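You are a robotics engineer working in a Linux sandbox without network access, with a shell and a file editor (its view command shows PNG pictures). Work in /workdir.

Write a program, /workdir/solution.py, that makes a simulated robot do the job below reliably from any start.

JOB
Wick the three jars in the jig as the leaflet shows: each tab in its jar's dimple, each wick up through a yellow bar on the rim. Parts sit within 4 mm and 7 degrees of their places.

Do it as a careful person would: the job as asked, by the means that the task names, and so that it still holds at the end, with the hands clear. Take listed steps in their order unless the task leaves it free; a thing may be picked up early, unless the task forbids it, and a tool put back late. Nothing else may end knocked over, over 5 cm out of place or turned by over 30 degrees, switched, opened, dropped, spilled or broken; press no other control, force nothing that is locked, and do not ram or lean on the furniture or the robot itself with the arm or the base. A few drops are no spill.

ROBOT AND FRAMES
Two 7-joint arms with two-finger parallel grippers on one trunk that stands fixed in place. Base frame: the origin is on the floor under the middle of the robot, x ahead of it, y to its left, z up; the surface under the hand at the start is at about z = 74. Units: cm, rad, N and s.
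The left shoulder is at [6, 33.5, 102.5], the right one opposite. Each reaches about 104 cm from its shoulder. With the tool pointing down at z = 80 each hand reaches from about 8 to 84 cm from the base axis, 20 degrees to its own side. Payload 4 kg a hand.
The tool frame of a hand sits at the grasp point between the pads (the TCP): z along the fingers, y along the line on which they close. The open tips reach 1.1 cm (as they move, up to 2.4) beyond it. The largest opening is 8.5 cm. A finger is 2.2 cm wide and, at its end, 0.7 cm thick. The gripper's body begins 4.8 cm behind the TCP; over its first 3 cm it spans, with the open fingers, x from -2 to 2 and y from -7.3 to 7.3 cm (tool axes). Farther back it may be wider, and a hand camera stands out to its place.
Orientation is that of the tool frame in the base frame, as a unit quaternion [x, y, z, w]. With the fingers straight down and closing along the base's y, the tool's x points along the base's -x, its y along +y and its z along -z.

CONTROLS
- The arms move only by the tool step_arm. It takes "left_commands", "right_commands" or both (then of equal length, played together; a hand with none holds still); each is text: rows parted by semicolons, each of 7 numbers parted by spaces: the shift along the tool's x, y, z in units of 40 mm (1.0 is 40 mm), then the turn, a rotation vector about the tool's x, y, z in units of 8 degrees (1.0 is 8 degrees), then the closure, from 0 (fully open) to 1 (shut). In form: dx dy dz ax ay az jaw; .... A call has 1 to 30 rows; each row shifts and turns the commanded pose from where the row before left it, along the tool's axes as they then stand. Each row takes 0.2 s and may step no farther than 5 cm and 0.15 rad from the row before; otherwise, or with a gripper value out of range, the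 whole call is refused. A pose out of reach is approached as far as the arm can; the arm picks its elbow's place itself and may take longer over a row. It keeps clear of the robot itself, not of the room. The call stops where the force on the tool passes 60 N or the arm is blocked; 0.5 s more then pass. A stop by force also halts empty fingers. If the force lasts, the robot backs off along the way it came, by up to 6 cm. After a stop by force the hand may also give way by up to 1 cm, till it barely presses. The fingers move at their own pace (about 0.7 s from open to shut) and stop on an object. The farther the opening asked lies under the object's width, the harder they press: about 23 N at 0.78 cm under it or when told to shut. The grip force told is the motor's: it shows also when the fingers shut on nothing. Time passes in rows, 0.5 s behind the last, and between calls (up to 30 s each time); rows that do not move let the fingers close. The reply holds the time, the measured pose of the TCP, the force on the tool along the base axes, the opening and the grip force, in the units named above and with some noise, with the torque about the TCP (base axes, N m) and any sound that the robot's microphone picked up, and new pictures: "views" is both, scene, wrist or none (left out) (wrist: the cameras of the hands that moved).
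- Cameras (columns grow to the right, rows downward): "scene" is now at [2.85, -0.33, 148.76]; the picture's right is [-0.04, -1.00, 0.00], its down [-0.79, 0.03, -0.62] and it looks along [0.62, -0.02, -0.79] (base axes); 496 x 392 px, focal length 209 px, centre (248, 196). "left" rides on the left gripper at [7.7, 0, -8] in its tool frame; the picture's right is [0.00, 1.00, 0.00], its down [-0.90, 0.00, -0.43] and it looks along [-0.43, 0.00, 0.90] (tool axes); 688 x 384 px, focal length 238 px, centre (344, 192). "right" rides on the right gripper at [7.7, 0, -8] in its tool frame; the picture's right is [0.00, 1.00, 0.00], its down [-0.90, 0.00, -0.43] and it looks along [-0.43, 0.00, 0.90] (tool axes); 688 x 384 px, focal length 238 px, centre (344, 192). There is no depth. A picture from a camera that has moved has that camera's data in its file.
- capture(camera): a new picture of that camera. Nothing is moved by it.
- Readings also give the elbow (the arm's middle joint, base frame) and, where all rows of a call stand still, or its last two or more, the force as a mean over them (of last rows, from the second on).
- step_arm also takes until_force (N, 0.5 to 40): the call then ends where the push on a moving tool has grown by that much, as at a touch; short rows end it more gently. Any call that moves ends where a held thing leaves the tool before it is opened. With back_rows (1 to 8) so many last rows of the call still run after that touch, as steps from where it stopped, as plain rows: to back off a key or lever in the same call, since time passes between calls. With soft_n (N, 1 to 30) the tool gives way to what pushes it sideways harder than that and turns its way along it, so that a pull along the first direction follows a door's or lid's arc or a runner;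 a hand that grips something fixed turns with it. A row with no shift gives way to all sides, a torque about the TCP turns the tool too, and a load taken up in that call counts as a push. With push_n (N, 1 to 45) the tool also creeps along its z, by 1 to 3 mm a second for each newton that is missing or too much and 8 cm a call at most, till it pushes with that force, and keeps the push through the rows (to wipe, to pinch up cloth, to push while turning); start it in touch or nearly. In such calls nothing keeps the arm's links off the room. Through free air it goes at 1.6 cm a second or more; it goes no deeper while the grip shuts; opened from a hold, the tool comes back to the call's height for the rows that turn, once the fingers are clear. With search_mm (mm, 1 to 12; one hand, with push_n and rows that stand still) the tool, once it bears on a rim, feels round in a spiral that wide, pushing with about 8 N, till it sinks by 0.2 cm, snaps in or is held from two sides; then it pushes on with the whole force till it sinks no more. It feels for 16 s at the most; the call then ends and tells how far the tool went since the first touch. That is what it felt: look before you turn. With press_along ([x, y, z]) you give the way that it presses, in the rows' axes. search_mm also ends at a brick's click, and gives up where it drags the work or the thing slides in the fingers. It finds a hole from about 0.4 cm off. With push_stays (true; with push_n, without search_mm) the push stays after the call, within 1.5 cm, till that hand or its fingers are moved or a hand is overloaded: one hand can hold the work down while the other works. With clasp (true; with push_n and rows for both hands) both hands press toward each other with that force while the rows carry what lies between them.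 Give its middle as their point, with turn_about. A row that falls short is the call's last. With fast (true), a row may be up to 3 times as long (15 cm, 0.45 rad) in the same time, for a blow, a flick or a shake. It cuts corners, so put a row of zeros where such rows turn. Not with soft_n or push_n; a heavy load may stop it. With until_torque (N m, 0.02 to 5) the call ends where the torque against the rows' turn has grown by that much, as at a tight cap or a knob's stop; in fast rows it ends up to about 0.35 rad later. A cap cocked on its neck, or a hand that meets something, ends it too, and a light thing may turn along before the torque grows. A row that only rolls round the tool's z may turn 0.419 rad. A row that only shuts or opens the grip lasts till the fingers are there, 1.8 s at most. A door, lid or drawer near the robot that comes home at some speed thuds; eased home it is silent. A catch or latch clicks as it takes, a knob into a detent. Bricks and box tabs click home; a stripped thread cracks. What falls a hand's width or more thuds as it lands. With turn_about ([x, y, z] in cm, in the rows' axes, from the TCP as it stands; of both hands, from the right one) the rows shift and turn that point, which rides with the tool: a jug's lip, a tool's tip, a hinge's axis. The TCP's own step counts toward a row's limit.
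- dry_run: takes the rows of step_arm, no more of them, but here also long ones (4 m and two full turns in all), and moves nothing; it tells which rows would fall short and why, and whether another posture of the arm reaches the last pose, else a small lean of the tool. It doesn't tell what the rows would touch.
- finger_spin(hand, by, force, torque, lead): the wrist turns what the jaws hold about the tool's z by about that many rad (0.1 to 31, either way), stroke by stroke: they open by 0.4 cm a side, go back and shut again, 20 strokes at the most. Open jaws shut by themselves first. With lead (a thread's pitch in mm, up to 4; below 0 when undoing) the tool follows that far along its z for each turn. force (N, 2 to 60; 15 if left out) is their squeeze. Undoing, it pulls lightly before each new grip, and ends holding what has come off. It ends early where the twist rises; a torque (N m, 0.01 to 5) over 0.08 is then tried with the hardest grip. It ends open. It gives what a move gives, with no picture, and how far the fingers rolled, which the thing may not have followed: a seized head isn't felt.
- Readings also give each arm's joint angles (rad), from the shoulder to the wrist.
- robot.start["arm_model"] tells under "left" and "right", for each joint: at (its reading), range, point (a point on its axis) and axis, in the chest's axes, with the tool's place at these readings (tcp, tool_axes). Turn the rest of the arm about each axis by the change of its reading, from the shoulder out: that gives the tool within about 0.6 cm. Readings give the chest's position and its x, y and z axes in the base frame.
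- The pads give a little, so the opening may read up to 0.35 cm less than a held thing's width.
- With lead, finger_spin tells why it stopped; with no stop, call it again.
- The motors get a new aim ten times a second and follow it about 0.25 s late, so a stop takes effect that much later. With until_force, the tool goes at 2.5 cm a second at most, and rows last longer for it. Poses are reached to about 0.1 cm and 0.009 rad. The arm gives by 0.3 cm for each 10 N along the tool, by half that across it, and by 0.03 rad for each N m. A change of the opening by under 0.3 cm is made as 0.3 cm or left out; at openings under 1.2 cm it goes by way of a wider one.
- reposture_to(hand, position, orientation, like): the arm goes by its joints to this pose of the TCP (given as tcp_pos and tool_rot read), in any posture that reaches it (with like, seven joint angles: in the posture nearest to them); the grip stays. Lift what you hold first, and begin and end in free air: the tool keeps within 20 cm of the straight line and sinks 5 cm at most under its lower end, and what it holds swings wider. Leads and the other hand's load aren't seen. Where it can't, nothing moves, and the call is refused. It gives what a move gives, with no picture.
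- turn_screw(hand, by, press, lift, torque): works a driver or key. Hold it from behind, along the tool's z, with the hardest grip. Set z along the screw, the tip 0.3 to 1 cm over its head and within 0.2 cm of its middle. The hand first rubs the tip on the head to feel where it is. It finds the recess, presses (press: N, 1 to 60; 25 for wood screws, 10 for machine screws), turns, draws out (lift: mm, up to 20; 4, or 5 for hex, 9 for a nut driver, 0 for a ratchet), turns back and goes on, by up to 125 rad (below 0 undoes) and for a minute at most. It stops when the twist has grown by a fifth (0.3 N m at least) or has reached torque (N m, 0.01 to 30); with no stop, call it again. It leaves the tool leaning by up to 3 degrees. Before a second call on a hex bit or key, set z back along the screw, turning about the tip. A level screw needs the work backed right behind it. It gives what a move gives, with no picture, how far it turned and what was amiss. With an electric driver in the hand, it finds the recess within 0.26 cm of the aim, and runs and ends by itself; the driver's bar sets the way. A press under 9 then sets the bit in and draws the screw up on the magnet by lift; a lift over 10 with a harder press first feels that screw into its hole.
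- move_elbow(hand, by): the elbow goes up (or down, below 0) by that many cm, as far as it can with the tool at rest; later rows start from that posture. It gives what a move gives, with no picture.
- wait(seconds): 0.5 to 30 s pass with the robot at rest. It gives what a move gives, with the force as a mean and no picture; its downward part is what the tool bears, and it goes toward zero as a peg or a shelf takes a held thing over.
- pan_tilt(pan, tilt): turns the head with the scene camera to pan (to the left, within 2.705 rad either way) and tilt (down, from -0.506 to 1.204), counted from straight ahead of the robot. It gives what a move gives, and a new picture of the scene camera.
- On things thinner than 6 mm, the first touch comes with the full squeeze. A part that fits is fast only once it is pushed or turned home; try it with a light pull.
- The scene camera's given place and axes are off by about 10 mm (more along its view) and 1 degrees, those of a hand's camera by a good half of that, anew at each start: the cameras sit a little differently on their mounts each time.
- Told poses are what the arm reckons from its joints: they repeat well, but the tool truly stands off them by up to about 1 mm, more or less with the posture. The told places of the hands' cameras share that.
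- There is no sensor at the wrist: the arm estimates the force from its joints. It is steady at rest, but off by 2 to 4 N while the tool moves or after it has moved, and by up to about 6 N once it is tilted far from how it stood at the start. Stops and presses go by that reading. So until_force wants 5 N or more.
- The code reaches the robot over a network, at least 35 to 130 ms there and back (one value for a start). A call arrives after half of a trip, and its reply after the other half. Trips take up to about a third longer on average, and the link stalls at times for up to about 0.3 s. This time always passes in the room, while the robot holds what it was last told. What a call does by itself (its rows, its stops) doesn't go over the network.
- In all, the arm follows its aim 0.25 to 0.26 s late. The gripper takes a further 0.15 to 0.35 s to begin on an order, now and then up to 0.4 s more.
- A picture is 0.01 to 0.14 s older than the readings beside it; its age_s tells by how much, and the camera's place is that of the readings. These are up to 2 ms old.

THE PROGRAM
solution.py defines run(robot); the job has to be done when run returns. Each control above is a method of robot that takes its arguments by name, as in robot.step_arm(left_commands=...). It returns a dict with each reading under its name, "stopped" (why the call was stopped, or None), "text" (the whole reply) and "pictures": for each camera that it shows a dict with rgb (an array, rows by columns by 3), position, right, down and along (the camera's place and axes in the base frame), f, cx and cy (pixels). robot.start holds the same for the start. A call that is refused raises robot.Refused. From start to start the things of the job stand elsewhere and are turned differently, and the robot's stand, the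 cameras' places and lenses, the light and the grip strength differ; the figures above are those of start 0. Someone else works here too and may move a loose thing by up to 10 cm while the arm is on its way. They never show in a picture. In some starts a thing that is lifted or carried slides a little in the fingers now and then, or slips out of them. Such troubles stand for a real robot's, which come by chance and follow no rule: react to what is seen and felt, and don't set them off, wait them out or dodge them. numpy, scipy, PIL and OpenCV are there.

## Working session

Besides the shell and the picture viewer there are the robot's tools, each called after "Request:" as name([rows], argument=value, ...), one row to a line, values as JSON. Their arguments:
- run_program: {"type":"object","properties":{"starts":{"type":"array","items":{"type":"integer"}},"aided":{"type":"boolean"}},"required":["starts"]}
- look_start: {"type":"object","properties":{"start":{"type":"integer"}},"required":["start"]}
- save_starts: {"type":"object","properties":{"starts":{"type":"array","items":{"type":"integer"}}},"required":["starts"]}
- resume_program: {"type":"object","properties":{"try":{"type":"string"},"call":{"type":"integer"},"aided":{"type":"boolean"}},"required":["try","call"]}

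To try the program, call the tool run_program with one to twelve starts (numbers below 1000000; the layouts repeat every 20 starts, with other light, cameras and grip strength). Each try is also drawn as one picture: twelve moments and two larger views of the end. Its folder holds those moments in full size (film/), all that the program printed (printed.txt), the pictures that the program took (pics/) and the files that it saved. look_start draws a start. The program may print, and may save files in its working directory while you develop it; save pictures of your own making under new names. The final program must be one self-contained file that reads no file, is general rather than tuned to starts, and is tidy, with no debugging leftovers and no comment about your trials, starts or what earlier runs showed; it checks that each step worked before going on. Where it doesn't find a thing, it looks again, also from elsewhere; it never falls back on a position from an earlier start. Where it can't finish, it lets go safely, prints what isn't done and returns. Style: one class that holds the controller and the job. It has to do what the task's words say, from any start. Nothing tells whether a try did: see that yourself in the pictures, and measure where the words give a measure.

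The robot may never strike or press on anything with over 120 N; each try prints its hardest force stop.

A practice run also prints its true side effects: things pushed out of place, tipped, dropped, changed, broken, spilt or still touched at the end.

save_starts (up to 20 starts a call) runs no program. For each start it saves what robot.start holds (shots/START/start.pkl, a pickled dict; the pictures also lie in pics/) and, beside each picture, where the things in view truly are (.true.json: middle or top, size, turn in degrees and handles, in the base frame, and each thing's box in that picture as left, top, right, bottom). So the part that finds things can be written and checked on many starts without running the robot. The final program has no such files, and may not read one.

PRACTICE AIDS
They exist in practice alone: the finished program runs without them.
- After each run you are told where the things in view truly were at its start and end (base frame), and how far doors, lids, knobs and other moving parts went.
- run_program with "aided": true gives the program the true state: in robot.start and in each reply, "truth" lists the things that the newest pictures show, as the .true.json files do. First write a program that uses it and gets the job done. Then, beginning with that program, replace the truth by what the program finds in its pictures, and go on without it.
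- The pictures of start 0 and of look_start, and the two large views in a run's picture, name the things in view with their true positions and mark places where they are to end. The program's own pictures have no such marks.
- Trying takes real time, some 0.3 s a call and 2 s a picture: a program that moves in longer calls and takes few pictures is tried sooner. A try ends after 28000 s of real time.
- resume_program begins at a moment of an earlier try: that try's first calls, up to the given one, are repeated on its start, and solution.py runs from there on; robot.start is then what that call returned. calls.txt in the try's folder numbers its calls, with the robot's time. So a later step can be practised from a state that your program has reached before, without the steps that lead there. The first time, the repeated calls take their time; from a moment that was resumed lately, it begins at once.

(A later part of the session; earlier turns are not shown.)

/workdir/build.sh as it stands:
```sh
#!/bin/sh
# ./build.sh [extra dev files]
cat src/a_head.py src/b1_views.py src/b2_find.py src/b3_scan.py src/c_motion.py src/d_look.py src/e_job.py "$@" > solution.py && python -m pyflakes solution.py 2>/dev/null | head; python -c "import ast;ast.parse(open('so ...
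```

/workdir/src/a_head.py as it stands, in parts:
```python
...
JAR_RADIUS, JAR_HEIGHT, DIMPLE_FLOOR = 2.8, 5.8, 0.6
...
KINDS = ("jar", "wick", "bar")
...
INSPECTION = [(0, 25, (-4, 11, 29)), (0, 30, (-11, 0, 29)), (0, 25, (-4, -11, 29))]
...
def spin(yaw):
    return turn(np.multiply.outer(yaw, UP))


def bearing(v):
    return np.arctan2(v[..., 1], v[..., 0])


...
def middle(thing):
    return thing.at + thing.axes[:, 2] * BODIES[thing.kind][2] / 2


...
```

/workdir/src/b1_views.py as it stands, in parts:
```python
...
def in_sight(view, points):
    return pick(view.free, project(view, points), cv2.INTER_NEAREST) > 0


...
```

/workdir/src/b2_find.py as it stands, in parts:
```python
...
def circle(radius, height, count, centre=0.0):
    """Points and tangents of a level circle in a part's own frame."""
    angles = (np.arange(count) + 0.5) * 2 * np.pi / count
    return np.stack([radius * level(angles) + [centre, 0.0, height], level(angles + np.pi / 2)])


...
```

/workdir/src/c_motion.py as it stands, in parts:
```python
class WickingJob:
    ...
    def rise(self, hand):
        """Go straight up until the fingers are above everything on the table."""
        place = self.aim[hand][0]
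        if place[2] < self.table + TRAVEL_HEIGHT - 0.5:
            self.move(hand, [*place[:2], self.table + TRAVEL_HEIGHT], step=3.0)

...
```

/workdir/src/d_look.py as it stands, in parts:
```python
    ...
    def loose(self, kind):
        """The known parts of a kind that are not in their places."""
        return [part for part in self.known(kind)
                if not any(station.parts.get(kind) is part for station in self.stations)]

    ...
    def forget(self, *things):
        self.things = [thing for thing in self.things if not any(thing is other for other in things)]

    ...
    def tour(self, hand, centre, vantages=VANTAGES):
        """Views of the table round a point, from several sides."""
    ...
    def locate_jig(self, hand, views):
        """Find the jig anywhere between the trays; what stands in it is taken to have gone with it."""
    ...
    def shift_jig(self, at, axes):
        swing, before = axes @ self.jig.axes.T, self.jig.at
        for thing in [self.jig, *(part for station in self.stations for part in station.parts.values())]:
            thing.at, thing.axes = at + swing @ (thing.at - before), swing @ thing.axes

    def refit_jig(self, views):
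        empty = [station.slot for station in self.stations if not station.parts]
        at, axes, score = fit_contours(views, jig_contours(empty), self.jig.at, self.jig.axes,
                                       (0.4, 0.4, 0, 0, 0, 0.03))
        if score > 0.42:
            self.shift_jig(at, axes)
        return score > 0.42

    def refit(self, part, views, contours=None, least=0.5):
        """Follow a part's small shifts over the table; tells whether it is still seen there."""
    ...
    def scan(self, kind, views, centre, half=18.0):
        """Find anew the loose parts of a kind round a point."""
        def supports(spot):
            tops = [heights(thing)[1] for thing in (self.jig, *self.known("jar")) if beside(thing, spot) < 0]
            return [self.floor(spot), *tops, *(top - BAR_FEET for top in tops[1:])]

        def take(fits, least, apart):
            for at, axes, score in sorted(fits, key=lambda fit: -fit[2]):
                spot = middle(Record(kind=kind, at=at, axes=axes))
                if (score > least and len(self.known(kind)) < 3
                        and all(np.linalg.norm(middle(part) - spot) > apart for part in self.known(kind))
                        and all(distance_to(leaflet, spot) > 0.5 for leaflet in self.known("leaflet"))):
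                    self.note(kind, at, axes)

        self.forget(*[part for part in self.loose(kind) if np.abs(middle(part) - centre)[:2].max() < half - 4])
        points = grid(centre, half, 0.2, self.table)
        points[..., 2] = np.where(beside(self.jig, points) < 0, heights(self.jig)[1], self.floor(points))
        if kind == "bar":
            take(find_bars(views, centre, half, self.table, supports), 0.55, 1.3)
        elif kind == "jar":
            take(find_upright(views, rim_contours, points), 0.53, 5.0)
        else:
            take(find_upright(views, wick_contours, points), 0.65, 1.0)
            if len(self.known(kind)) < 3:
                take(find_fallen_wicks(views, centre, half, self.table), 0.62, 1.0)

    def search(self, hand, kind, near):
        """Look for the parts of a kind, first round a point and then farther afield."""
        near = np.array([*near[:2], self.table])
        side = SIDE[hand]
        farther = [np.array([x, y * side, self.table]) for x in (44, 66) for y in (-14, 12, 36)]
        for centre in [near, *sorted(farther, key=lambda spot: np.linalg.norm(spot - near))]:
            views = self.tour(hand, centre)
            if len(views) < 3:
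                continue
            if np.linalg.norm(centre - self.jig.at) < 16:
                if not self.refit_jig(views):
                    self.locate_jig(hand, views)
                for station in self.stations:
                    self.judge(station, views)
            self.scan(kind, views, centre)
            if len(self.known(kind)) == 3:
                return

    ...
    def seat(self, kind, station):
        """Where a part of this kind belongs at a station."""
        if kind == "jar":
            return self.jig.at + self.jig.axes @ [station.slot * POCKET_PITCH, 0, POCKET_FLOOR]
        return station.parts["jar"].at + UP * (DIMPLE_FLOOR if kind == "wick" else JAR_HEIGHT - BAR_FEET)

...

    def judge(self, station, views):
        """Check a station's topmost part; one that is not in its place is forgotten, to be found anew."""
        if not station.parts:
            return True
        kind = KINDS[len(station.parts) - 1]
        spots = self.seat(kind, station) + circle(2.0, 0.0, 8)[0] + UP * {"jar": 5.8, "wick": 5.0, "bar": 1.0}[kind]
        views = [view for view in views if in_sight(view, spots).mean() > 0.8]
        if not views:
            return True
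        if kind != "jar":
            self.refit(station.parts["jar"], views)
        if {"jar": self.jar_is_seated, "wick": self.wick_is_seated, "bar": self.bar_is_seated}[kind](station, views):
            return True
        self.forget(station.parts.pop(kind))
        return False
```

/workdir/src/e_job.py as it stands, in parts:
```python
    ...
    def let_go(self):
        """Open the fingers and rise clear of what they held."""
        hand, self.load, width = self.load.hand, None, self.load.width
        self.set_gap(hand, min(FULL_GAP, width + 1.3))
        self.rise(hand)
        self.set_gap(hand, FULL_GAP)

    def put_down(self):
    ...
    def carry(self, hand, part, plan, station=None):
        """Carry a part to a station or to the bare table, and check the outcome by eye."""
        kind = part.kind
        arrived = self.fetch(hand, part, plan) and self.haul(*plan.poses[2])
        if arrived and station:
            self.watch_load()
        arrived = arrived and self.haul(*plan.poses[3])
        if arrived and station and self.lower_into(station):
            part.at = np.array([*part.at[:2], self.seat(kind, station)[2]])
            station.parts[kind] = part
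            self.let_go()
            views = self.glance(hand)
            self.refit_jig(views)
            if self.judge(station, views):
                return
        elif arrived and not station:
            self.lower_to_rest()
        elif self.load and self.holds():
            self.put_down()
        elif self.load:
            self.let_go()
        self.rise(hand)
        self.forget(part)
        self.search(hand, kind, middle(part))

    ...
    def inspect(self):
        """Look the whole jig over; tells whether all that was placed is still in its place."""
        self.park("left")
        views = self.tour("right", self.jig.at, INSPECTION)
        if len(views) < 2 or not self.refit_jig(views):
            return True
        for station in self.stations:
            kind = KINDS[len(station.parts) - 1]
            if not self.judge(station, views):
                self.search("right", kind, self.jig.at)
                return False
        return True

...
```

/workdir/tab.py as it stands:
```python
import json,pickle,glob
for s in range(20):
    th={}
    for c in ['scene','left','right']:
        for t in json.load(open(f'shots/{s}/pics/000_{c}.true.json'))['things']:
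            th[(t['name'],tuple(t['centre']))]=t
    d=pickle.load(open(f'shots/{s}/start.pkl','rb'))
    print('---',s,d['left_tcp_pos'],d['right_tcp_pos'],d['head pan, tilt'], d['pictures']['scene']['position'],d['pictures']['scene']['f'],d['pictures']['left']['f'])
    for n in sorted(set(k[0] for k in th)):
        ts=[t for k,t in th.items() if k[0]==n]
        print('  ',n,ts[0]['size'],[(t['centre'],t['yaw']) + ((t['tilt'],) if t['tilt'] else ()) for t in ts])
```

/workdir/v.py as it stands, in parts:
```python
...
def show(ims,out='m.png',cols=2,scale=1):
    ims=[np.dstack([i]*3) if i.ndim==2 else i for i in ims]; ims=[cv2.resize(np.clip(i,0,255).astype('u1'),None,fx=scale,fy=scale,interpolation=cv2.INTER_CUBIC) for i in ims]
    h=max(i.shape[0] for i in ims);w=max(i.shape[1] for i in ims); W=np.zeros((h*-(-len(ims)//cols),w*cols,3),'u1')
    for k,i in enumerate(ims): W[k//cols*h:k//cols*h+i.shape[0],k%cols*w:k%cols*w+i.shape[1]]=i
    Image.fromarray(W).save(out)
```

```bash
cd /workdir && sed -n '150,600p' runs/008_start1/trace.txt | cut -c1-190 | grep -v "=travel.*True" | grep -v "^[0-9]* t[0-9]*  *fetch\|  carry " | head -260
```

```text
120 t211    bring [69.08 -14.28 77.20] -> [69.08 -14.28 77.20] 6 True
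121 t212     =fit_contours ([69.08 -14.29 77.20] <t0.0y24.0> 0.53)
121 t212     =fit_contours ([62.26 -9.35 74.00] <t0.0y-36.0> 0.78)
121 t212     =fit_contours ([69.05 -14.31 75.20] <t0.1y24.0> 0.65)
121 t212    =take_aim slot1 True
122 t213    bring [69.05 -14.31 77.20] -> [69.05 -14.31 77.20]  True
123 t215    bring [69.05 -14.31 74.80] -> [69.11 -14.32 75.77] 5 True
123 t215   =lower_into True
126 t218   glance right
130 t223   =glance #2
130 t223   =fit_contours ([62.28 -9.37 74.00] <t0.0y-36.0> 0.72)
130 t223   =fit_contours ([69.07 -14.31 75.20] <t0.1y23.9> 0.61)
130 t223    =fit_contours ([69.08 -14.30 75.80] <t0.4y0.0> 0.59)
130 t223   =wick_is_seated slot1 True
130 t223 tackle wick slot0
130 t223  =plan_seating right wick[68.36 -36.97 74.40]t0y0 slot0 plan(w0.3 A-60 l25 B-36 l25 to[62.31 -9.46 75.80] c0.0/0.5)
132 t226    =fit_contours ([68.30 -37.00 74.40] <t0.0y0.0> 0.67)
135 t230    =fit_contours ([68.30 -36.97 74.40] <t0.0y0.0> 0.63)
137 t233    =fit_contours ([68.30 -37.01 74.40] <t0.0y0.0> 0.59)
139 t235   =fetch True
141 t237   =fit_contours ([68.38 -37.03 82.01] <t0.0y-0.0> 0.79)
142 t239   lower_into slot0
143 t240     =fit_contours ([62.32 -9.45 82.01] <t0.0y24.0> 0.39)
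143 t240     =fit_contours ([62.28 -9.35 74.00] <t0.0y-36.0> 0.73)
143 t240     =fit_contours ([62.20 -9.32 75.20] <t0.2y-36.2> 0.60)
143 t240    =take_aim slot0 True
144 t243    bring [62.20 -9.32 77.20] -> [62.20 -9.32 77.20] 6 True
145 t244     =fit_contours ([62.18 -9.30 77.20] <t0.0y24.0> 0.58)
145 t244     =fit_contours ([62.28 -9.35 74.00] <t0.0y-36.0> 0.72)
145 t244     =fit_contours ([62.18 -9.33 75.20] <t0.2y-36.3> 0.62)
145 t244    =take_aim slot0 True
146 t245    bring [62.18 -9.33 77.20] -> [62.18 -9.33 77.20]  True
147 t246    bring [62.18 -9.33 74.80] -> [62.23 -9.32 75.83] 5 True
147 t246   =lower_into True
150 t250   glance right
154 t256   =glance #2
154 t256   =fit_contours ([62.22 -9.30 74.00] <t0.0y-36.0> 0.66)
154 t256   =fit_contours ([62.24 -9.42 75.20] <t0.2y-36.2> 0.60)
154 t256    =fit_contours ([62.21 -9.34 75.80] <t0.5y0.0> 0.59)
154 t256   =wick_is_seated slot0 True
154 t256 tackle wick slot-1
154 t256  =plan_seating right wick[68.36 -43.98 74.40]t0y0 slot-1 plan(w0.3 A-60 l25 B-36 l25 to[55.35 -4.37 75.80] c0.0/0.8)
156 t261    =fit_contours ([68.38 -44.00 74.40] <t0.0y0.0> 0.69)
159 t264    =fit_contours ([68.30 -44.00 74.40] <t0.0y0.0> 0.63)
161 t267    =fit_contours ([68.23 -44.01 74.40] <t0.0y0.0> 0.61)
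163 t270   =fetch True
164 t270   !STOP step_arm stopped in row 3 (right hand): the held thing left the tool; the commanded pose 
167 t274   !search right wick [68.32 -43.96 86.31]
167 t274    tour right [68.32 -43.96 74.00]
179 t303    =tour #5
179 t303    scan wick #5 [68.32 -43.96 74.00]
179 t303     =find_upright ([68.27 -44.00 74.40] <t0.0y0.0> 0.72) ([61.55 -43.16 74.40] <t0.0y0.0> 0.36) ([61.51 -36.73 74.40] <t0.0y0.0> 0.35) ([59.48 -43.36 74.40] <t0.0y0.0> 0.34) ([55.68
179 t303     =note wick wick[68.27 -44.00 74.40]t0y0
179 t303 tackle wick slot-1
179 t303  =plan_seating right wick[68.27 -44.00 74.40]t0y0 slot-1 plan(w0.3 A-60 l25 B-36 l25 to[55.35 -4.37 75.80] c0.0/1.0)
181 t313    =fit_contours ([68.30 -44.05 74.40] <t0.0y0.0> 0.69)
184 t316    =fit_contours ([68.27 -44.05 74.40] <t0.0y0.0> 0.64)
186 t319    =fit_contours ([68.20 -44.06 74.40] <t0.0y0.0> 0.61)
188 t321   =fetch True
190 t323   =fit_contours ([68.35 -44.10 82.01] <t0.0y-0.0> 0.79)
191 t326   lower_into slot-1
192 t327     =fit_contours ([55.33 -4.50 82.01] <t0.0y24.0> 0.24)
192 t327     =fit_contours ([62.18 -9.33 74.00] <t0.0y-36.0> 0.67)
192 t327     =fit_contours ([55.25 -4.31 75.20] <t0.1y-35.6> 0.44)
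192 t327    =take_aim slot-1 True
193 t330    bring [55.31 -4.39 77.20] -> [55.31 -4.39 77.20] 6 True
194 t331     =fit_contours ([55.31 -4.39 77.20] <t0.0y24.0> 0.34)
194 t331     =fit_contours ([62.17 -9.31 74.00] <t0.0y-36.0> 0.71)
194 t331     =fit_contours ([55.23 -4.27 75.20] <t0.1y-35.5> 0.49)
194 t331    =take_aim slot-1 True
195 t332    bring [55.29 -4.38 77.20] -> [55.29 -4.38 77.20]  True
196 t334    bring [55.29 -4.38 74.80] -> [55.31 -4.42 75.83] 5 True
196 t334   =lower_into True
199 t337   glance right
203 t342   =glance #2
203 t342   =fit_contours ([62.20 -9.31 74.00] <t0.0y-36.0> 0.68)
203 t342   =fit_contours ([55.26 -4.34 75.20] <t0.1y-35.5> 0.55)
203 t342    =fit_contours ([55.25 -4.36 75.80] <t0.2y0.0> 0.55)
203 t342   =wick_is_seated slot-1 True
203 t342 tackle bar slot1
203 t342  =plan_seating right bar[58.86 -37.08 74.40]t0y-178 slot1 plan(w7.4 A-88 l25 B-36 l25 to[69.00 -14.25 80.50] c0.5/1.2)
205 t346    =fit_bar ([58.85 -37.04 74.40] <t0.0y-177.0> 0.84)
207 t348    =fit_bar ([58.81 -37.00 74.40] <t0.0y-176.9> 0.98)
209 t351    =fit_bar ([58.81 -37.03 74.40] <t0.0y-177.2> 0.97)
211 t353   =fetch True
213 t356   =fit_bar ([58.65 -37.07 85.40] <t0.0y-177.5> 0.81)
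214 t358   lower_into slot1
215 t359     =fit_bar ([68.75 -14.55 85.40] <t0.0y-126.6> 0.85)
215 t359     =fit_contours ([62.27 -9.34 74.00] <t0.1y-36.0> 0.70)
215 t359    =take_aim slot1 True
216 t360    bring [69.07 -14.28 85.10] -> [69.07 -14.28 85.10] 6 True
217 t361     =fit_bar ([69.04 -14.30 85.10] <t0.0y-125.6> 0.85)
217 t361     =fit_contours ([62.27 -9.36 74.00] <t0.1y-36.0> 0.71)
217 t361    =take_aim slot1 True
218 t363    bring [69.07 -14.30 81.80] -> [69.07 -14.30 81.80] 6 True
219 t364     =fit_bar ([69.23 -14.07 81.80] <t0.0y-126.2> 0.87)
219 t364     =fit_contours ([62.25 -9.33 74.00] <t0.2y-36.0> 0.73)
219 t364    =take_aim slot1 True
220 t364    bring [69.05 -14.27 81.80] -> [69.05 -14.27 81.80]  True
221 t366    bring [69.05 -14.27 79.50] -> [69.13 -14.23 80.49] 5 True
221 t366   =lower_into True
224 t369   glance right
228 t374   =glance #2
228 t374   =fit_contours ([62.28 -9.33 74.00] <t0.3y-36.0> 0.71)
228 t374   =fit_contours ([69.16 -14.24 75.20] <t0.6y23.9> 0.55)
228 t374    =fit_bar ([69.15 -14.10 80.55] <t4.5y54.3> 0.87)
228 t374    =fit_contours ([69.17 -14.10 75.85] <t0.0y0.0> 0.76)
228 t374   =bar_is_seated slot1 True
228 t374 tackle bar slot0
228 t374  =plan_seating right bar[46.95 -28.11 74.00]t0y-113 slot0 plan(w7.4 A157 l15 B144 l15 to[62.30 -9.45 80.50] c0.3/1.7)
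230 t387    =fit_bar ([47.09 -28.13 74.00] <t0.0y-111.7> 0.68)
232 t389    =fit_bar ([46.93 -28.08 74.00] <t0.0y-112.5> 0.70)
234 t392    =fit_bar ([46.93 -28.05 74.00] <t0.0y-112.8> 0.76)
236 t395   =fetch True
238 t397   =fit_bar ([46.91 -28.14 85.41] <t0.0y-112.4> 0.92)
239 t400   lower_into slot0
240 t401     =fit_bar ([62.25 -9.37 85.41] <t0.0y-125.9> 0.92)
240 t401     =fit_contours ([62.21 -9.29 74.00] <t0.6y-36.1> 0.56)
240 t401    =take_aim slot0 True
241 t402    bring [62.23 -9.41 85.10] -> [62.23 -9.41 85.10] 6 True
242 t403     =fit_bar ([62.24 -9.51 85.10] <t0.0y-125.9> 0.92)
242 t403     =fit_contours ([62.20 -9.29 74.00] <t1.0y-36.0> 0.56)
242 t403    =take_aim slot0 True
243 t404    bring [62.21 -9.41 81.80] -> [62.21 -9.41 81.80] 6 True
244 t405     =fit_bar ([62.19 -9.42 81.80] <t0.0y-125.8> 0.94)
244 t405     =fit_contours ([62.20 -9.24 74.00] <t1.7y-36.0> 0.67)
244 t405    =take_aim slot0 True
245 t406    bring [62.21 -9.36 81.80] -> [62.21 -9.36 81.80]  True
246 t408    bring [62.21 -9.36 79.50] -> [62.23 -9.38 80.57] 5 True
246 t408   =lower_into True
249 t411   glance right
253 t416   =glance #2
253 t416   =fit_contours ([62.21 -9.30 74.00] <t2.9y-36.0> 0.68)
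253 t416   =fit_contours ([62.21 -9.38 75.20] <t5.0y-36.3> 0.53)
253 t416    =fit_bar ([62.37 -9.33 80.43] <t5.1y53.3> 0.86)
253 t416    =fit_contours ([62.29 -9.29 75.73] <t0.0y0.0> 0.73)
253 t416   =bar_is_seated slot0 True
253 t416 tackle bar slot-1
253 t416  =plan_seating right bar[58.86 -43.57 74.40]t0y7 slot-1 plan(w7.4 A97 l15 B144 l15 to[55.33 -4.35 80.50] c0.4/1.2)
255 t418    =fit_bar ([58.85 -43.60 74.40] <t0.0y6.5> 0.85)
257 t421    =fit_bar ([58.88 -43.53 74.40] <t0.0y6.6> 0.86)
259 t424    =fit_bar ([58.83 -43.50 74.40] <t0.0y6.8> 0.84)
261 t426   =fetch True
263 t429   =fit_bar ([58.91 -43.48 85.41] <t0.0y6.2> 0.98)
264 t432   lower_into slot-1
265 t433     =fit_bar ([55.18 -4.29 85.41] <t0.0y54.0> 0.95)
265 t433     =fit_contours ([62.14 -9.25 74.00] <t5.0y-36.3> 0.61)
265 t433    =take_aim slot-1 True
266 t434    bring [55.37 -4.33 85.09] -> [55.37 -4.33 85.09] 6 True
267 t435     =fit_bar ([55.43 -4.29 85.09] <t0.0y54.1> 0.95)
267 t435     =fit_contours ([62.00 -9.12 74.00] <t8.6y-36.1> 0.55)
267 t435    =take_aim slot-1 True
268 t437    bring [55.47 -4.41 81.76] -> [55.47 -4.41 81.76] 6 True
269 t438     =fit_bar ([55.42 -4.50 81.76] <t0.0y54.0> 0.84)
269 t438     =fit_contours ([61.41 -9.09 74.00] <t14.9y-36.0> 0.46)
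269 t438    =take_aim slot-1 True
270 t438    bring [55.60 -4.90 81.76] -> [55.60 -4.90 81.76]  True
271 t440    bring [55.60 -4.90 79.38] -> [55.57 -4.98 80.98] 5 True
272 t440    bring [55.57 -4.98 81.78] -> [55.57 -4.98 81.78]  True
273 t441     =fit_bar ([55.60 -4.88 81.78] <t0.2y53.6> 0.84)
273 t441     =fit_contours ([61.01 -9.41 74.00] <t25.5y-35.8> 0.32)
273 t441    !=take_aim slot-1 False
273 t441   !=lower_into False
273 t441   !put_down
279 t454   !search right bar [49.09 -15.97 74.75]
279 t454    tour right [49.09 -15.97 74.00]
291 t490    =tour #5
291 t490    =fit_contours ([61.07 -9.32 74.00] <t25.5y-35.9> 0.40)
291 t490    locate_jig right #5
291 t490     =find_jig ([62.21 -9.34 74.00] <t0.0y-36.2> 0.61)
291 t490    =locate_jig True
291 t490    =fit_contours ([67.58 -13.32 74.98] <t35.4y23.8> 0.49)
291 t490     =fit_bar ([67.55 -13.17 80.32] <t35.5y54.5> 0.00)
291 t490     =fit_contours ([67.52 -13.05 75.62] <t0.0y0.0> -0.09)
291 t490    !=bar_is_seated slot1 False
291 t490    =fit_contours ([62.23 -9.59 74.98] <t35.4y-36.4> 0.41)
291 t490     =fit_bar ([62.07 -9.52 80.50] <t36.3y56.4> 0.32)
291 t490     =fit_contours ([62.15 -9.41 75.80] <t0.0y0.0> 0.68)
291 t490    !=bar_is_seated slot0 False
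291 t490    =fit_contours ([57.12 -5.57 74.98] <t35.4y-35.7> 0.26)
291 t490     =fit_contours ([57.23 -5.79 75.58] <t0.9y-0.0> 0.22)
291 t490    !=wick_is_seated slot-1 False
291 t490    scan bar #5 [49.09 -15.97 74.00]
291 t490     =find_bars ([49.22 -16.07 74.00] <t0.0y-126.6> 0.78) ([63.96 -7.41 82.33] <t180.0y-131.0> 0.51) ([61.75 -9.27 80.58] <t91.7y-136.4> 0.39) ([69.09 -15.25 82.01] <t104.1y63.3> 0.3
291 t490     =note bar bar[49.22 -16.07 74.00]t0y-127
291 t490    tour right [44.00 -12.00 74.00]
303 t525    =tour #5
303 t525    scan bar #5 [44.00 -12.00 74.00]
303 t525     =find_bars ([49.22 -16.09 74.00] <t0.0y-126.5> 0.83) ([62.28 -9.38 80.58] <t1.7y53.0> 0.60) ([62.48 -10.84 81.12] <t132.2y-161.4> 0.24)
303 t525     =note bar bar[49.22 -16.09 74.00]t0y-127
303 t525     =note bar bar[62.28 -9.38 80.58]t2y53
303 t525    tour right [66.00 -12.00 74.00]
316 t554    =tour #5
316 t554    =fit_contours ([62.21 -9.52 74.00] <t35.4y-35.9> 0.33)
316 t554    locate_jig right #5
316 t554     =find_jig ([62.30 -9.34 74.00] <t0.0y-36.0> 0.67)
316 t554    =locate_jig True
316 t554    =fit_contours ([65.74 -11.65 74.80] <t48.4y24.4> 0.26)
316 t554     =fit_contours ([65.66 -11.80 75.40] <t1.8y0.0> 0.11)
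316 t554    !=wick_is_seated slot1 False
316 t554    =fit_contours ([62.33 -9.61 74.80] <t48.4y-36.3> 0.41)
316 t554     =fit_contours ([62.16 -9.25 75.40] <t4.0y-0.0> 0.35)
316 t554    !=wick_is_seated slot0 False
316 t554     =fit_contours ([59.01 -6.96 74.80] <t48.4y-36.3> 0.30)
316 t554    !=jar_is_seated slot-1 False
316 t554    scan bar #5 [66.00 -12.00 74.00]
316 t554     =find_bars ([69.28 -14.14 80.24] <t0.0y-125.6> 0.80) ([48.62 -15.51 74.71] <t58.0y-127.0> 0.74) ([70.03 -14.38 80.44] <t116.9y58.1> 0.41) ([60.01 -10.62 81.04] <t90.0y38.8> 0.32
316 t554     =note bar bar[69.28 -14.14 80.24]t0y-126
316 t554    tour right [44.00 -36.00 74.00]
328 t597    =tour #5
328 t597    scan bar #5 [44.00 -36.00 74.00]
328 t597     =find_bars ([49.02 -15.86 75.83] <t61.1y38.4> 0.53)
328 t597    tour right [66.00 -36.00 74.00]
340 t626    =tour #5
340 t626    scan bar #5 [66.00 -36.00 74.00]
340 t626     =find_bars ([49.34 -17.20 75.08] <t104.3y34.9> 0.52)
340 t626    tour right [44.00 14.00 74.00]
352 t658    =tour #5
352 t658    scan bar #5 [44.00 14.00 74.00]
352 t658     =find_bars #0
352 t658    tour right [66.00 14.00 74.00]
364 t682    =tour #5
364 t682    scan bar #5 [66.00 14.00 74.00]
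364 t682     =find_bars #0
364 t682 tackle jar slot-1
365 t686  !search left jar [52.88 9.14 74.80]
365 t686   tour left [52.88 9.14 74.00]
377 t718   =tour #5
377 t718   scan jar #5 [52.88 9.14 74.00]
377 t718    =find_upright ([55.30 -4.14 75.73] <t0.0y0.0> 0.50) ([62.44 -8.19 75.73] <t0.0y0.0> 0.49) ([64.78 -8.81 75.73] <t0.0y0.0> 0.45) ([59.85 -6.66 75.73] <t0.0y0.0> 0.42) ([67.24 -9.1
377 t718   tour left [44.00 12.00 74.00]
389 t749   =tour #5
389 t749   scan jar #5 [44.00 12.00 74.00]
389 t749    =find_upright ([55.31 -4.01 75.73] <t0.0y0.0> 0.48) ([60.00 -6.13 75.73] <t0.0y0.0> 0.46) ([54.47 28.79 74.40] <t0.0y0.0> 0.38) ([53.64 15.29 74.40] <t0.0y0.0> 0.37) ([26.03 2.57
389 t749   tour left [66.00 12.00 74.00]
401 t777   =tour #5
401 t777   scan jar #5 [66.00 12.00 74.00]
401 t777    =find_upright ([55.59 -4.20 75.73] <t0.0y0.0> 0.51) ([60.19 -6.18 75.73] <t0.0y0.0> 0.40) ([62.63 -6.17 75.73] <t0.0y0.0> 0.37) ([57.38 13.60 74.40] <t0.0y0.0> 0.33) ([70.26 12.0
401 t777   tour left [44.00 -14.00 74.00]
413 t808   =tour #5
413 t808   scan jar #5 [44.00 -14.00 74.00]
413 t808    =find_upright ([55.10 -4.54 75.73] <t0.0y0.0> 0.48) ([60.02 -9.97 75.73] <t0.0y0.0> 0.48) ([26.02 -5.04 74.00] <t0.0y0.0> 0.40) ([53.05 -24.82 74.40] <t0.0y0.0> 0.37) ([26.05 -7.
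413 t808   tour left [66.00 -14.00 74.00]
425 t834   =tour #5
425 t834   =fit_contours ([62.43 -9.44 74.00] <t48.4y-36.0> 0.32)
425 t834   locate_jig left #5
425 t834    =find_jig ([62.28 -9.30 74.00] <t0.0y-36.1> 0.62)
425 t834   =locate_jig True
425 t834    =fit_contours ([63.84 -10.44 74.53] <t63.9y24.0> 0.36)
425 t834   !=jar_is_seated slot1 False
425 t834    =fit_contours ([62.14 -8.94 74.53] <t63.9y-36.7> 0.42)
425 t834   !=jar_is_seated slot0 False
425 t834   scan jar #5 [66.00 -14.00 74.00]
425 t834    =find_upright ([55.31 -4.34 75.15] <t0.0y0.0> 0.65) ([62.30 -9.30 75.15] <t0.0y0.0> 0.53) ([69.17 -14.17 75.15] <t0.0y0.0> 0.50) ([84.04 -19.27 75.15] <t0.0y0.0> 0.46) ([84.07 -2
425 t834    =note jar jar[55.31 -4.34 75.15]t0y0
425 t834   tour left [44.00 36.00 74.00]
437 t877   =tour #5
437 t877   scan jar #5 [44.00 36.00 74.00]
437 t877    =find_upright ([54.50 31.79 74.40] <t0.0y0.0> 0.41) ([55.54 19.54 74.40] <t0.0y0.0> 0.38) ([57.75 18.45 74.40] <t0.0y0.0> 0.36) ([53.30 20.53 75.15] <t0.0y0.0> 0.36) ([61.76 31.9
437 t877   tour left [66.00 36.00 74.00]
```

```bash
cd /workdir && ls runs/008_start1 runs/008_start1/film; ls runs/008_start1/pics | wc -l; cat v.py dev.py mont.py; ls runs
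```

```text
runs/008_start1:
calls.txt
film
film.png
log2.pkl
pics
printed.txt
solution.py
trace.txt

runs/008_start1/film:
00_0s.png
01_44s.png
02_76s.png
03_119s.png
04_167s.png
05_211s.png
06_289s.png
07_366s.png
08_524s.png
09_729s.png
10_810s.png
11_925s.png
340
import glob,pickle,os,time
from dev import *
exec(''.join(open(f).read() for f in ['src/a_head.py']+sorted(glob.glob('src/b*.py'))))
RUNS=['007_start%d'%s for s in (1,2,3,4,9,11)]
def tool(r,h): return np.array(r[h+'_tcp_pos']),Rotation.from_quat(r[h+'_tool_rot']).as_matrix()
def mk(e,mount):
    t,h,p,r=e; v=make_view(p,mount,*( (tool(r,h),r[h+'_finger_gap']) if h!='scene' else ())); v.tag=t; v.hand=h; v.truth=r.get('truth'); v.file=p['file']; return v
def views(run,*tags):
    M=pickle.load(open('mounts.pkl','rb'))
    V=[mk(e,M.get((run,e[1]),np.zeros(6))) for e in dataset(run) if not tags or e[0] in ('start','survey') or any(t in e[0] for t in tags)]
    W={h:wood_colour([v for v in V if v.hand==h and v.tag==('start' if h=='scene' else 'survey')],74.) for h in (*HANDS,'scene')}
    return [tint(v,W[v.hand]) for v in V]
def T(V,name,upto=None):
    "truth of a named kind, gathered over views"
    out=[]
    for v in V:
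        for t in v.truth:
            if t['name']==name and all(np.linalg.norm(np.subtract(t['centre'],u['centre']))>.5 for u in out): out.append(t)
    return out
def show(ims,out='m.png',cols=2,scale=1):
    ims=[np.dstack([i]*3) if i.ndim==2 else i for i in ims]; ims=[cv2.resize(np.clip(i,0,255).astype('u1'),None,fx=scale,fy=scale,interpolation=cv2.INTER_CUBIC) for i in ims]
    h=max(i.shape[0] for i in ims);w=max(i.shape[1] for i in ims); W=np.zeros((h*-(-len(ims)//cols),w*cols,3),'u1')
    for k,i in enumerate(ims): W[k//cols*h:k//cols*h+i.shape[0],k%cols*w:k%cols*w+i.shape[1]]=i
    Image.fromarray(W).save(out)
import json,numpy as np,cv2,glob
from PIL import Image
def load(f):
    d=json.load(open(f.replace('.png','.json')))
    p={k:(np.array(v) if isinstance(v,list) else v) for k,v in d.items()}
    p['rgb']=np.array(Image.open(f).convert('RGB')); return p
def pics(run,hand): return sorted(glob.glob(f'runs/{run}/pics/*_{hand}.png'))
import pickle
def dataset(run):
    """[(tag, hand, picture, reading)]"""
    log=pickle.load(open(f'runs/{run}/log.pkl','rb')); files={c:pics(run,c) for c in('left','right','scene')}; out=[]
    for r in log:
        for c in r['pics']:
            f=files[c].pop(0); p=load(f); p['file']=f
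            assert np.allclose(p['position'],r['pics'][c]['position'],atol=.02),f
            out.append((r['tag'],c,p,r))
    return out
import sys
from PIL import Image, ImageDraw
def mont(files,out,cols=2,scale=1.,rot=False,crop=None):
    ims=[]
    for f in files:
        im=Image.open(f).convert('RGB')
        if crop: im=im.crop(crop)
        if rot: im=im.rotate(180)
        im=im.resize((int(im.width*scale),int(im.height*scale)),Image.BICUBIC)
        ImageDraw.Draw(im).text((3,3),'/'.join(f.split('/')[-3::2]),fill=(255,0,0)); ims.append(im)
    w=max(i.width for i in ims);h=max(i.height for i in ims)
    W=Image.new('RGB',(w*cols,h*((len(ims)+cols-1)//cols)))
    for i,im in enumerate(ims): W.paste(im,((i%cols)*w,(i//cols)*h))
    W.save(out)
002_start1
003_start0
004_start0
005_start0
006_start0
007_start1
007_start11
007_start2
007_start3
007_start4
007_start9
008_start1
```

```bash
cd /workdir && python3 - <<'E'
import re
p='src/d_look.py'; s=open(p).read()
s=s.replace("swing, before = axes @ self.jig.axes.T, self.jig.at","swing, before = spin(bearing(axes[:, 0]) - bearing(self.jig.axes[:, 0])), self.jig.at")
old=s[s.index("    def judge(self, station, views):"):]
new='''    def judge(self, station, views):
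        """Whether a station's topmost part is in its place; None if these views don't show."""
        kind = KINDS[len(station.parts) - 1]
        height = {"jar": JAR_HEIGHT, "wick": 5.0, "bar": 1.0}[kind]
        spots = self.seat(kind, station) + circle(2.0, height, 8)[0]
        views = [view for view in views if in_sight(view, spots).mean() > 0.8]
        if not views:
            return None
        if kind != "jar":
            self.refit(station.parts["jar"], views)
        test = {"jar": self.jar_is_seated, "wick": self.wick_is_seated, "bar": self.bar_is_seated}[kind]
        return test(station, views)

    def verify(self, hand, station, views):
        """Check a station's topmost part, in doubt from closer by; one that is amiss is loose again."""
        if not station.parts or self.judge(station, views):
            return True
        views = self.tour(hand, self.seat("jar", station), INSPECTION)
        if len(views) < 2:
            return True
        if not self.refit_jig(views):
            self.locate_jig(hand, views)
        if self.judge(station, views):
            return True
        station.parts.popitem()
        return False
'''
s=s.replace(old,new)
s=s.replace("""                for station in self.stations:
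                    self.judge(station, views)
""","""                for station in self.stations:
                    self.verify(hand, station, views)
""")
s=s.replace("""        self.forget(*[part for part in self.loose(kind) if np.abs(middle(part) - centre)[:2].max() < half - 4])
""","""        self.forget(*[part for part in self.loose(kind) if np.abs(middle(part) - centre)[:2].max() < half - 4
                      and not self.refit(part, views, least=0.53)])
""")
open(p,'w').write(s)
p='src/e_job.py'; s=open(p).read()
s=s.replace("if self.judge(station, views):\n                return\n","if self.verify(hand, station, views):\n                return\n")
s=s.replace("""        self.rise(hand)
        self.forget(part)
        self.search""","""        self.rise(hand)
        self.search""")
s=s.replace("""            if not self.judge(station, views):
                self.search("right\"""","""            if not self.verify("right", station, views):
                self.search("right\"""")
open(p,'w').write(s)
E
./build.sh src/z_log.py; python3 tab.py 2>/dev/null | head -30
```

```text
1500 solution.py
--- 0 [52.08, 15.49, 98.84] [40.89, -21.03, 108.96] [-0.04, 0.906] [  2.85  -0.33 148.76] 208.6 238.2
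   candle jar [5.6, 5.6, 5.8] [([59.8, 25.3, 77.3], 175.0), ([59.9, 34.3, 77.3], -96.0), ([67.7, 27.5, 77.3], -96.0)]
   centring bar [7.4, 1.6, 1.5] [([45.2, -25.6, 74.7], -111.0), ([58.8, -32.0, 75.1], 3.0), ([58.8, -38.5, 75.1], 7.0)]
   jar jig [27.0, 9.5, 2.6] [([64.1, 0.6, 75.3], 162.0)]
   jar tray [25.0, 22.0, 1.3] [([62.8, 28.5, 74.6], -96.0)]
   tabbed wick [2.0, 2.0, 8.6] [([68.3, -25.0, 78.7], -90.0), ([68.3, -32.0, 78.7], -90.0), ([68.3, -39.0, 78.7], -90.0)]
   wick tray [25.0, 22.0, 1.3] [([62.8, -32.0, 74.6], -90.0)]
   wicking leaflet [42.0, 19.3, 26.5] [([89.8, -2.0, 87.3], -90.0)]
--- 1 [54.31, 2.12, 105.88] [47.84, -40.77, 101.7] [-0.056, 0.92] [  2.74  -0.46 148.64] 218.5 238.2
   candle jar [5.6, 5.6, 5.8] [([59.5, 17.1, 77.3], -94.0), ([57.9, 25.5, 77.3], -50.0), ([69.0, 22.0, 77.3], -94.0)]
   centring bar [7.4, 1.6, 1.5] [([46.9, -28.1, 74.7], 67.0), ([58.8, -37.0, 75.1], 3.0), ([58.8, -43.5, 75.1], 7.0)]
   jar jig [27.0, 9.5, 2.6] [([62.2, -9.3, 75.3], -36.0)]
   jar tray [25.0, 22.0, 1.3] [([64.1, 22.8, 74.6], -94.0)]
   tabbed wick [2.0, 2.0, 8.6] [([68.3, -30.0, 78.7], -90.0), ([68.3, -37.0, 78.7], -90.0), ([68.3, -44.0, 78.7], -90.0)]
   wick tray [25.0, 22.0, 1.3] [([62.8, -37.0, 74.6], -90.0)]
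   wicking leaflet [42.0, 19.3, 26.5] [([90.7, -7.4, 87.3], -89.0)]
--- 2 [53.7, 8.46, 99.23] [47.37, -26.6, 106.27] [0.023, 0.941] [  2.6    0.19 148.46] 201.7 238.2
   candle jar [5.6, 5.6, 5.8] [([41.7, 23.9, 76.9], -15.0), ([62.6, 36.3, 77.3], 146.0), ([67.8, 27.5, 77.3], -90.0)]
   centring bar [7.4, 1.6, 1.5] [([60.0, -22.1, 75.1], 1.0), ([58.8, -32.0, 75.1], 3.0), ([47.8, -32.7, 74.7], -91.0)]
   jar jig [27.0, 9.5, 2.6] [([65.0, 0.8, 75.3], 37.0)]
   jar tray [25.0, 22.0, 1.3] [([62.8, 28.0, 74.6], -90.0)]
   tabbed wick [2.0, 2.0, 8.6] [([68.3, -25.0, 78.7], -90.0), ([68.3, -32.0, 78.7], -90.0), ([68.3, -39.0, 78.7], -90.0)]
   wick tray [25.0, 22.0, 1.3] [([62.8, -32.0, 74.6], -90.0)]
   wicking leaflet [42.0, 19.3, 26.5] [([90.2, -2.1, 87.3], -89.0)]
--- 3 [50.93, 18.85, 103.6] [47.4, -26.63, 103.19] [0.005, 1.014] [2.0700e+00 4.0000e-02 1.4788e+02] 237.9 238.2
   candle jar [5.6, 5.6, 5.8] [([58.7, 26.9, 77.3], -99.0), ([57.8, 41.8, 77.3], -159.0), ([68.7, 30.9, 77.3], -99.0)]
   centring bar [7.4, 1.6, 1.5] [([59.2, -19.7, 75.1], -9.0), ([58.8, -26.1, 75.1], -1.0), ([57.5, -33.5, 75.1], 45.0)]
   jar jig [27.0, 9.5, 2.6] [([63.7, 2.8, 75.3], -131.0)]
   jar tray [25.0, 22.0, 1.3] [([63.8, 32.2, 74.6], -99.0)]
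   tabbed wick [2.0, 2.0, 8.6] [([68.7, -19.8, 78.7], -94.0), ([68.3, -26.8, 78.7], -94.0), ([67.8, -33.7, 78.7], -94.0)]
```

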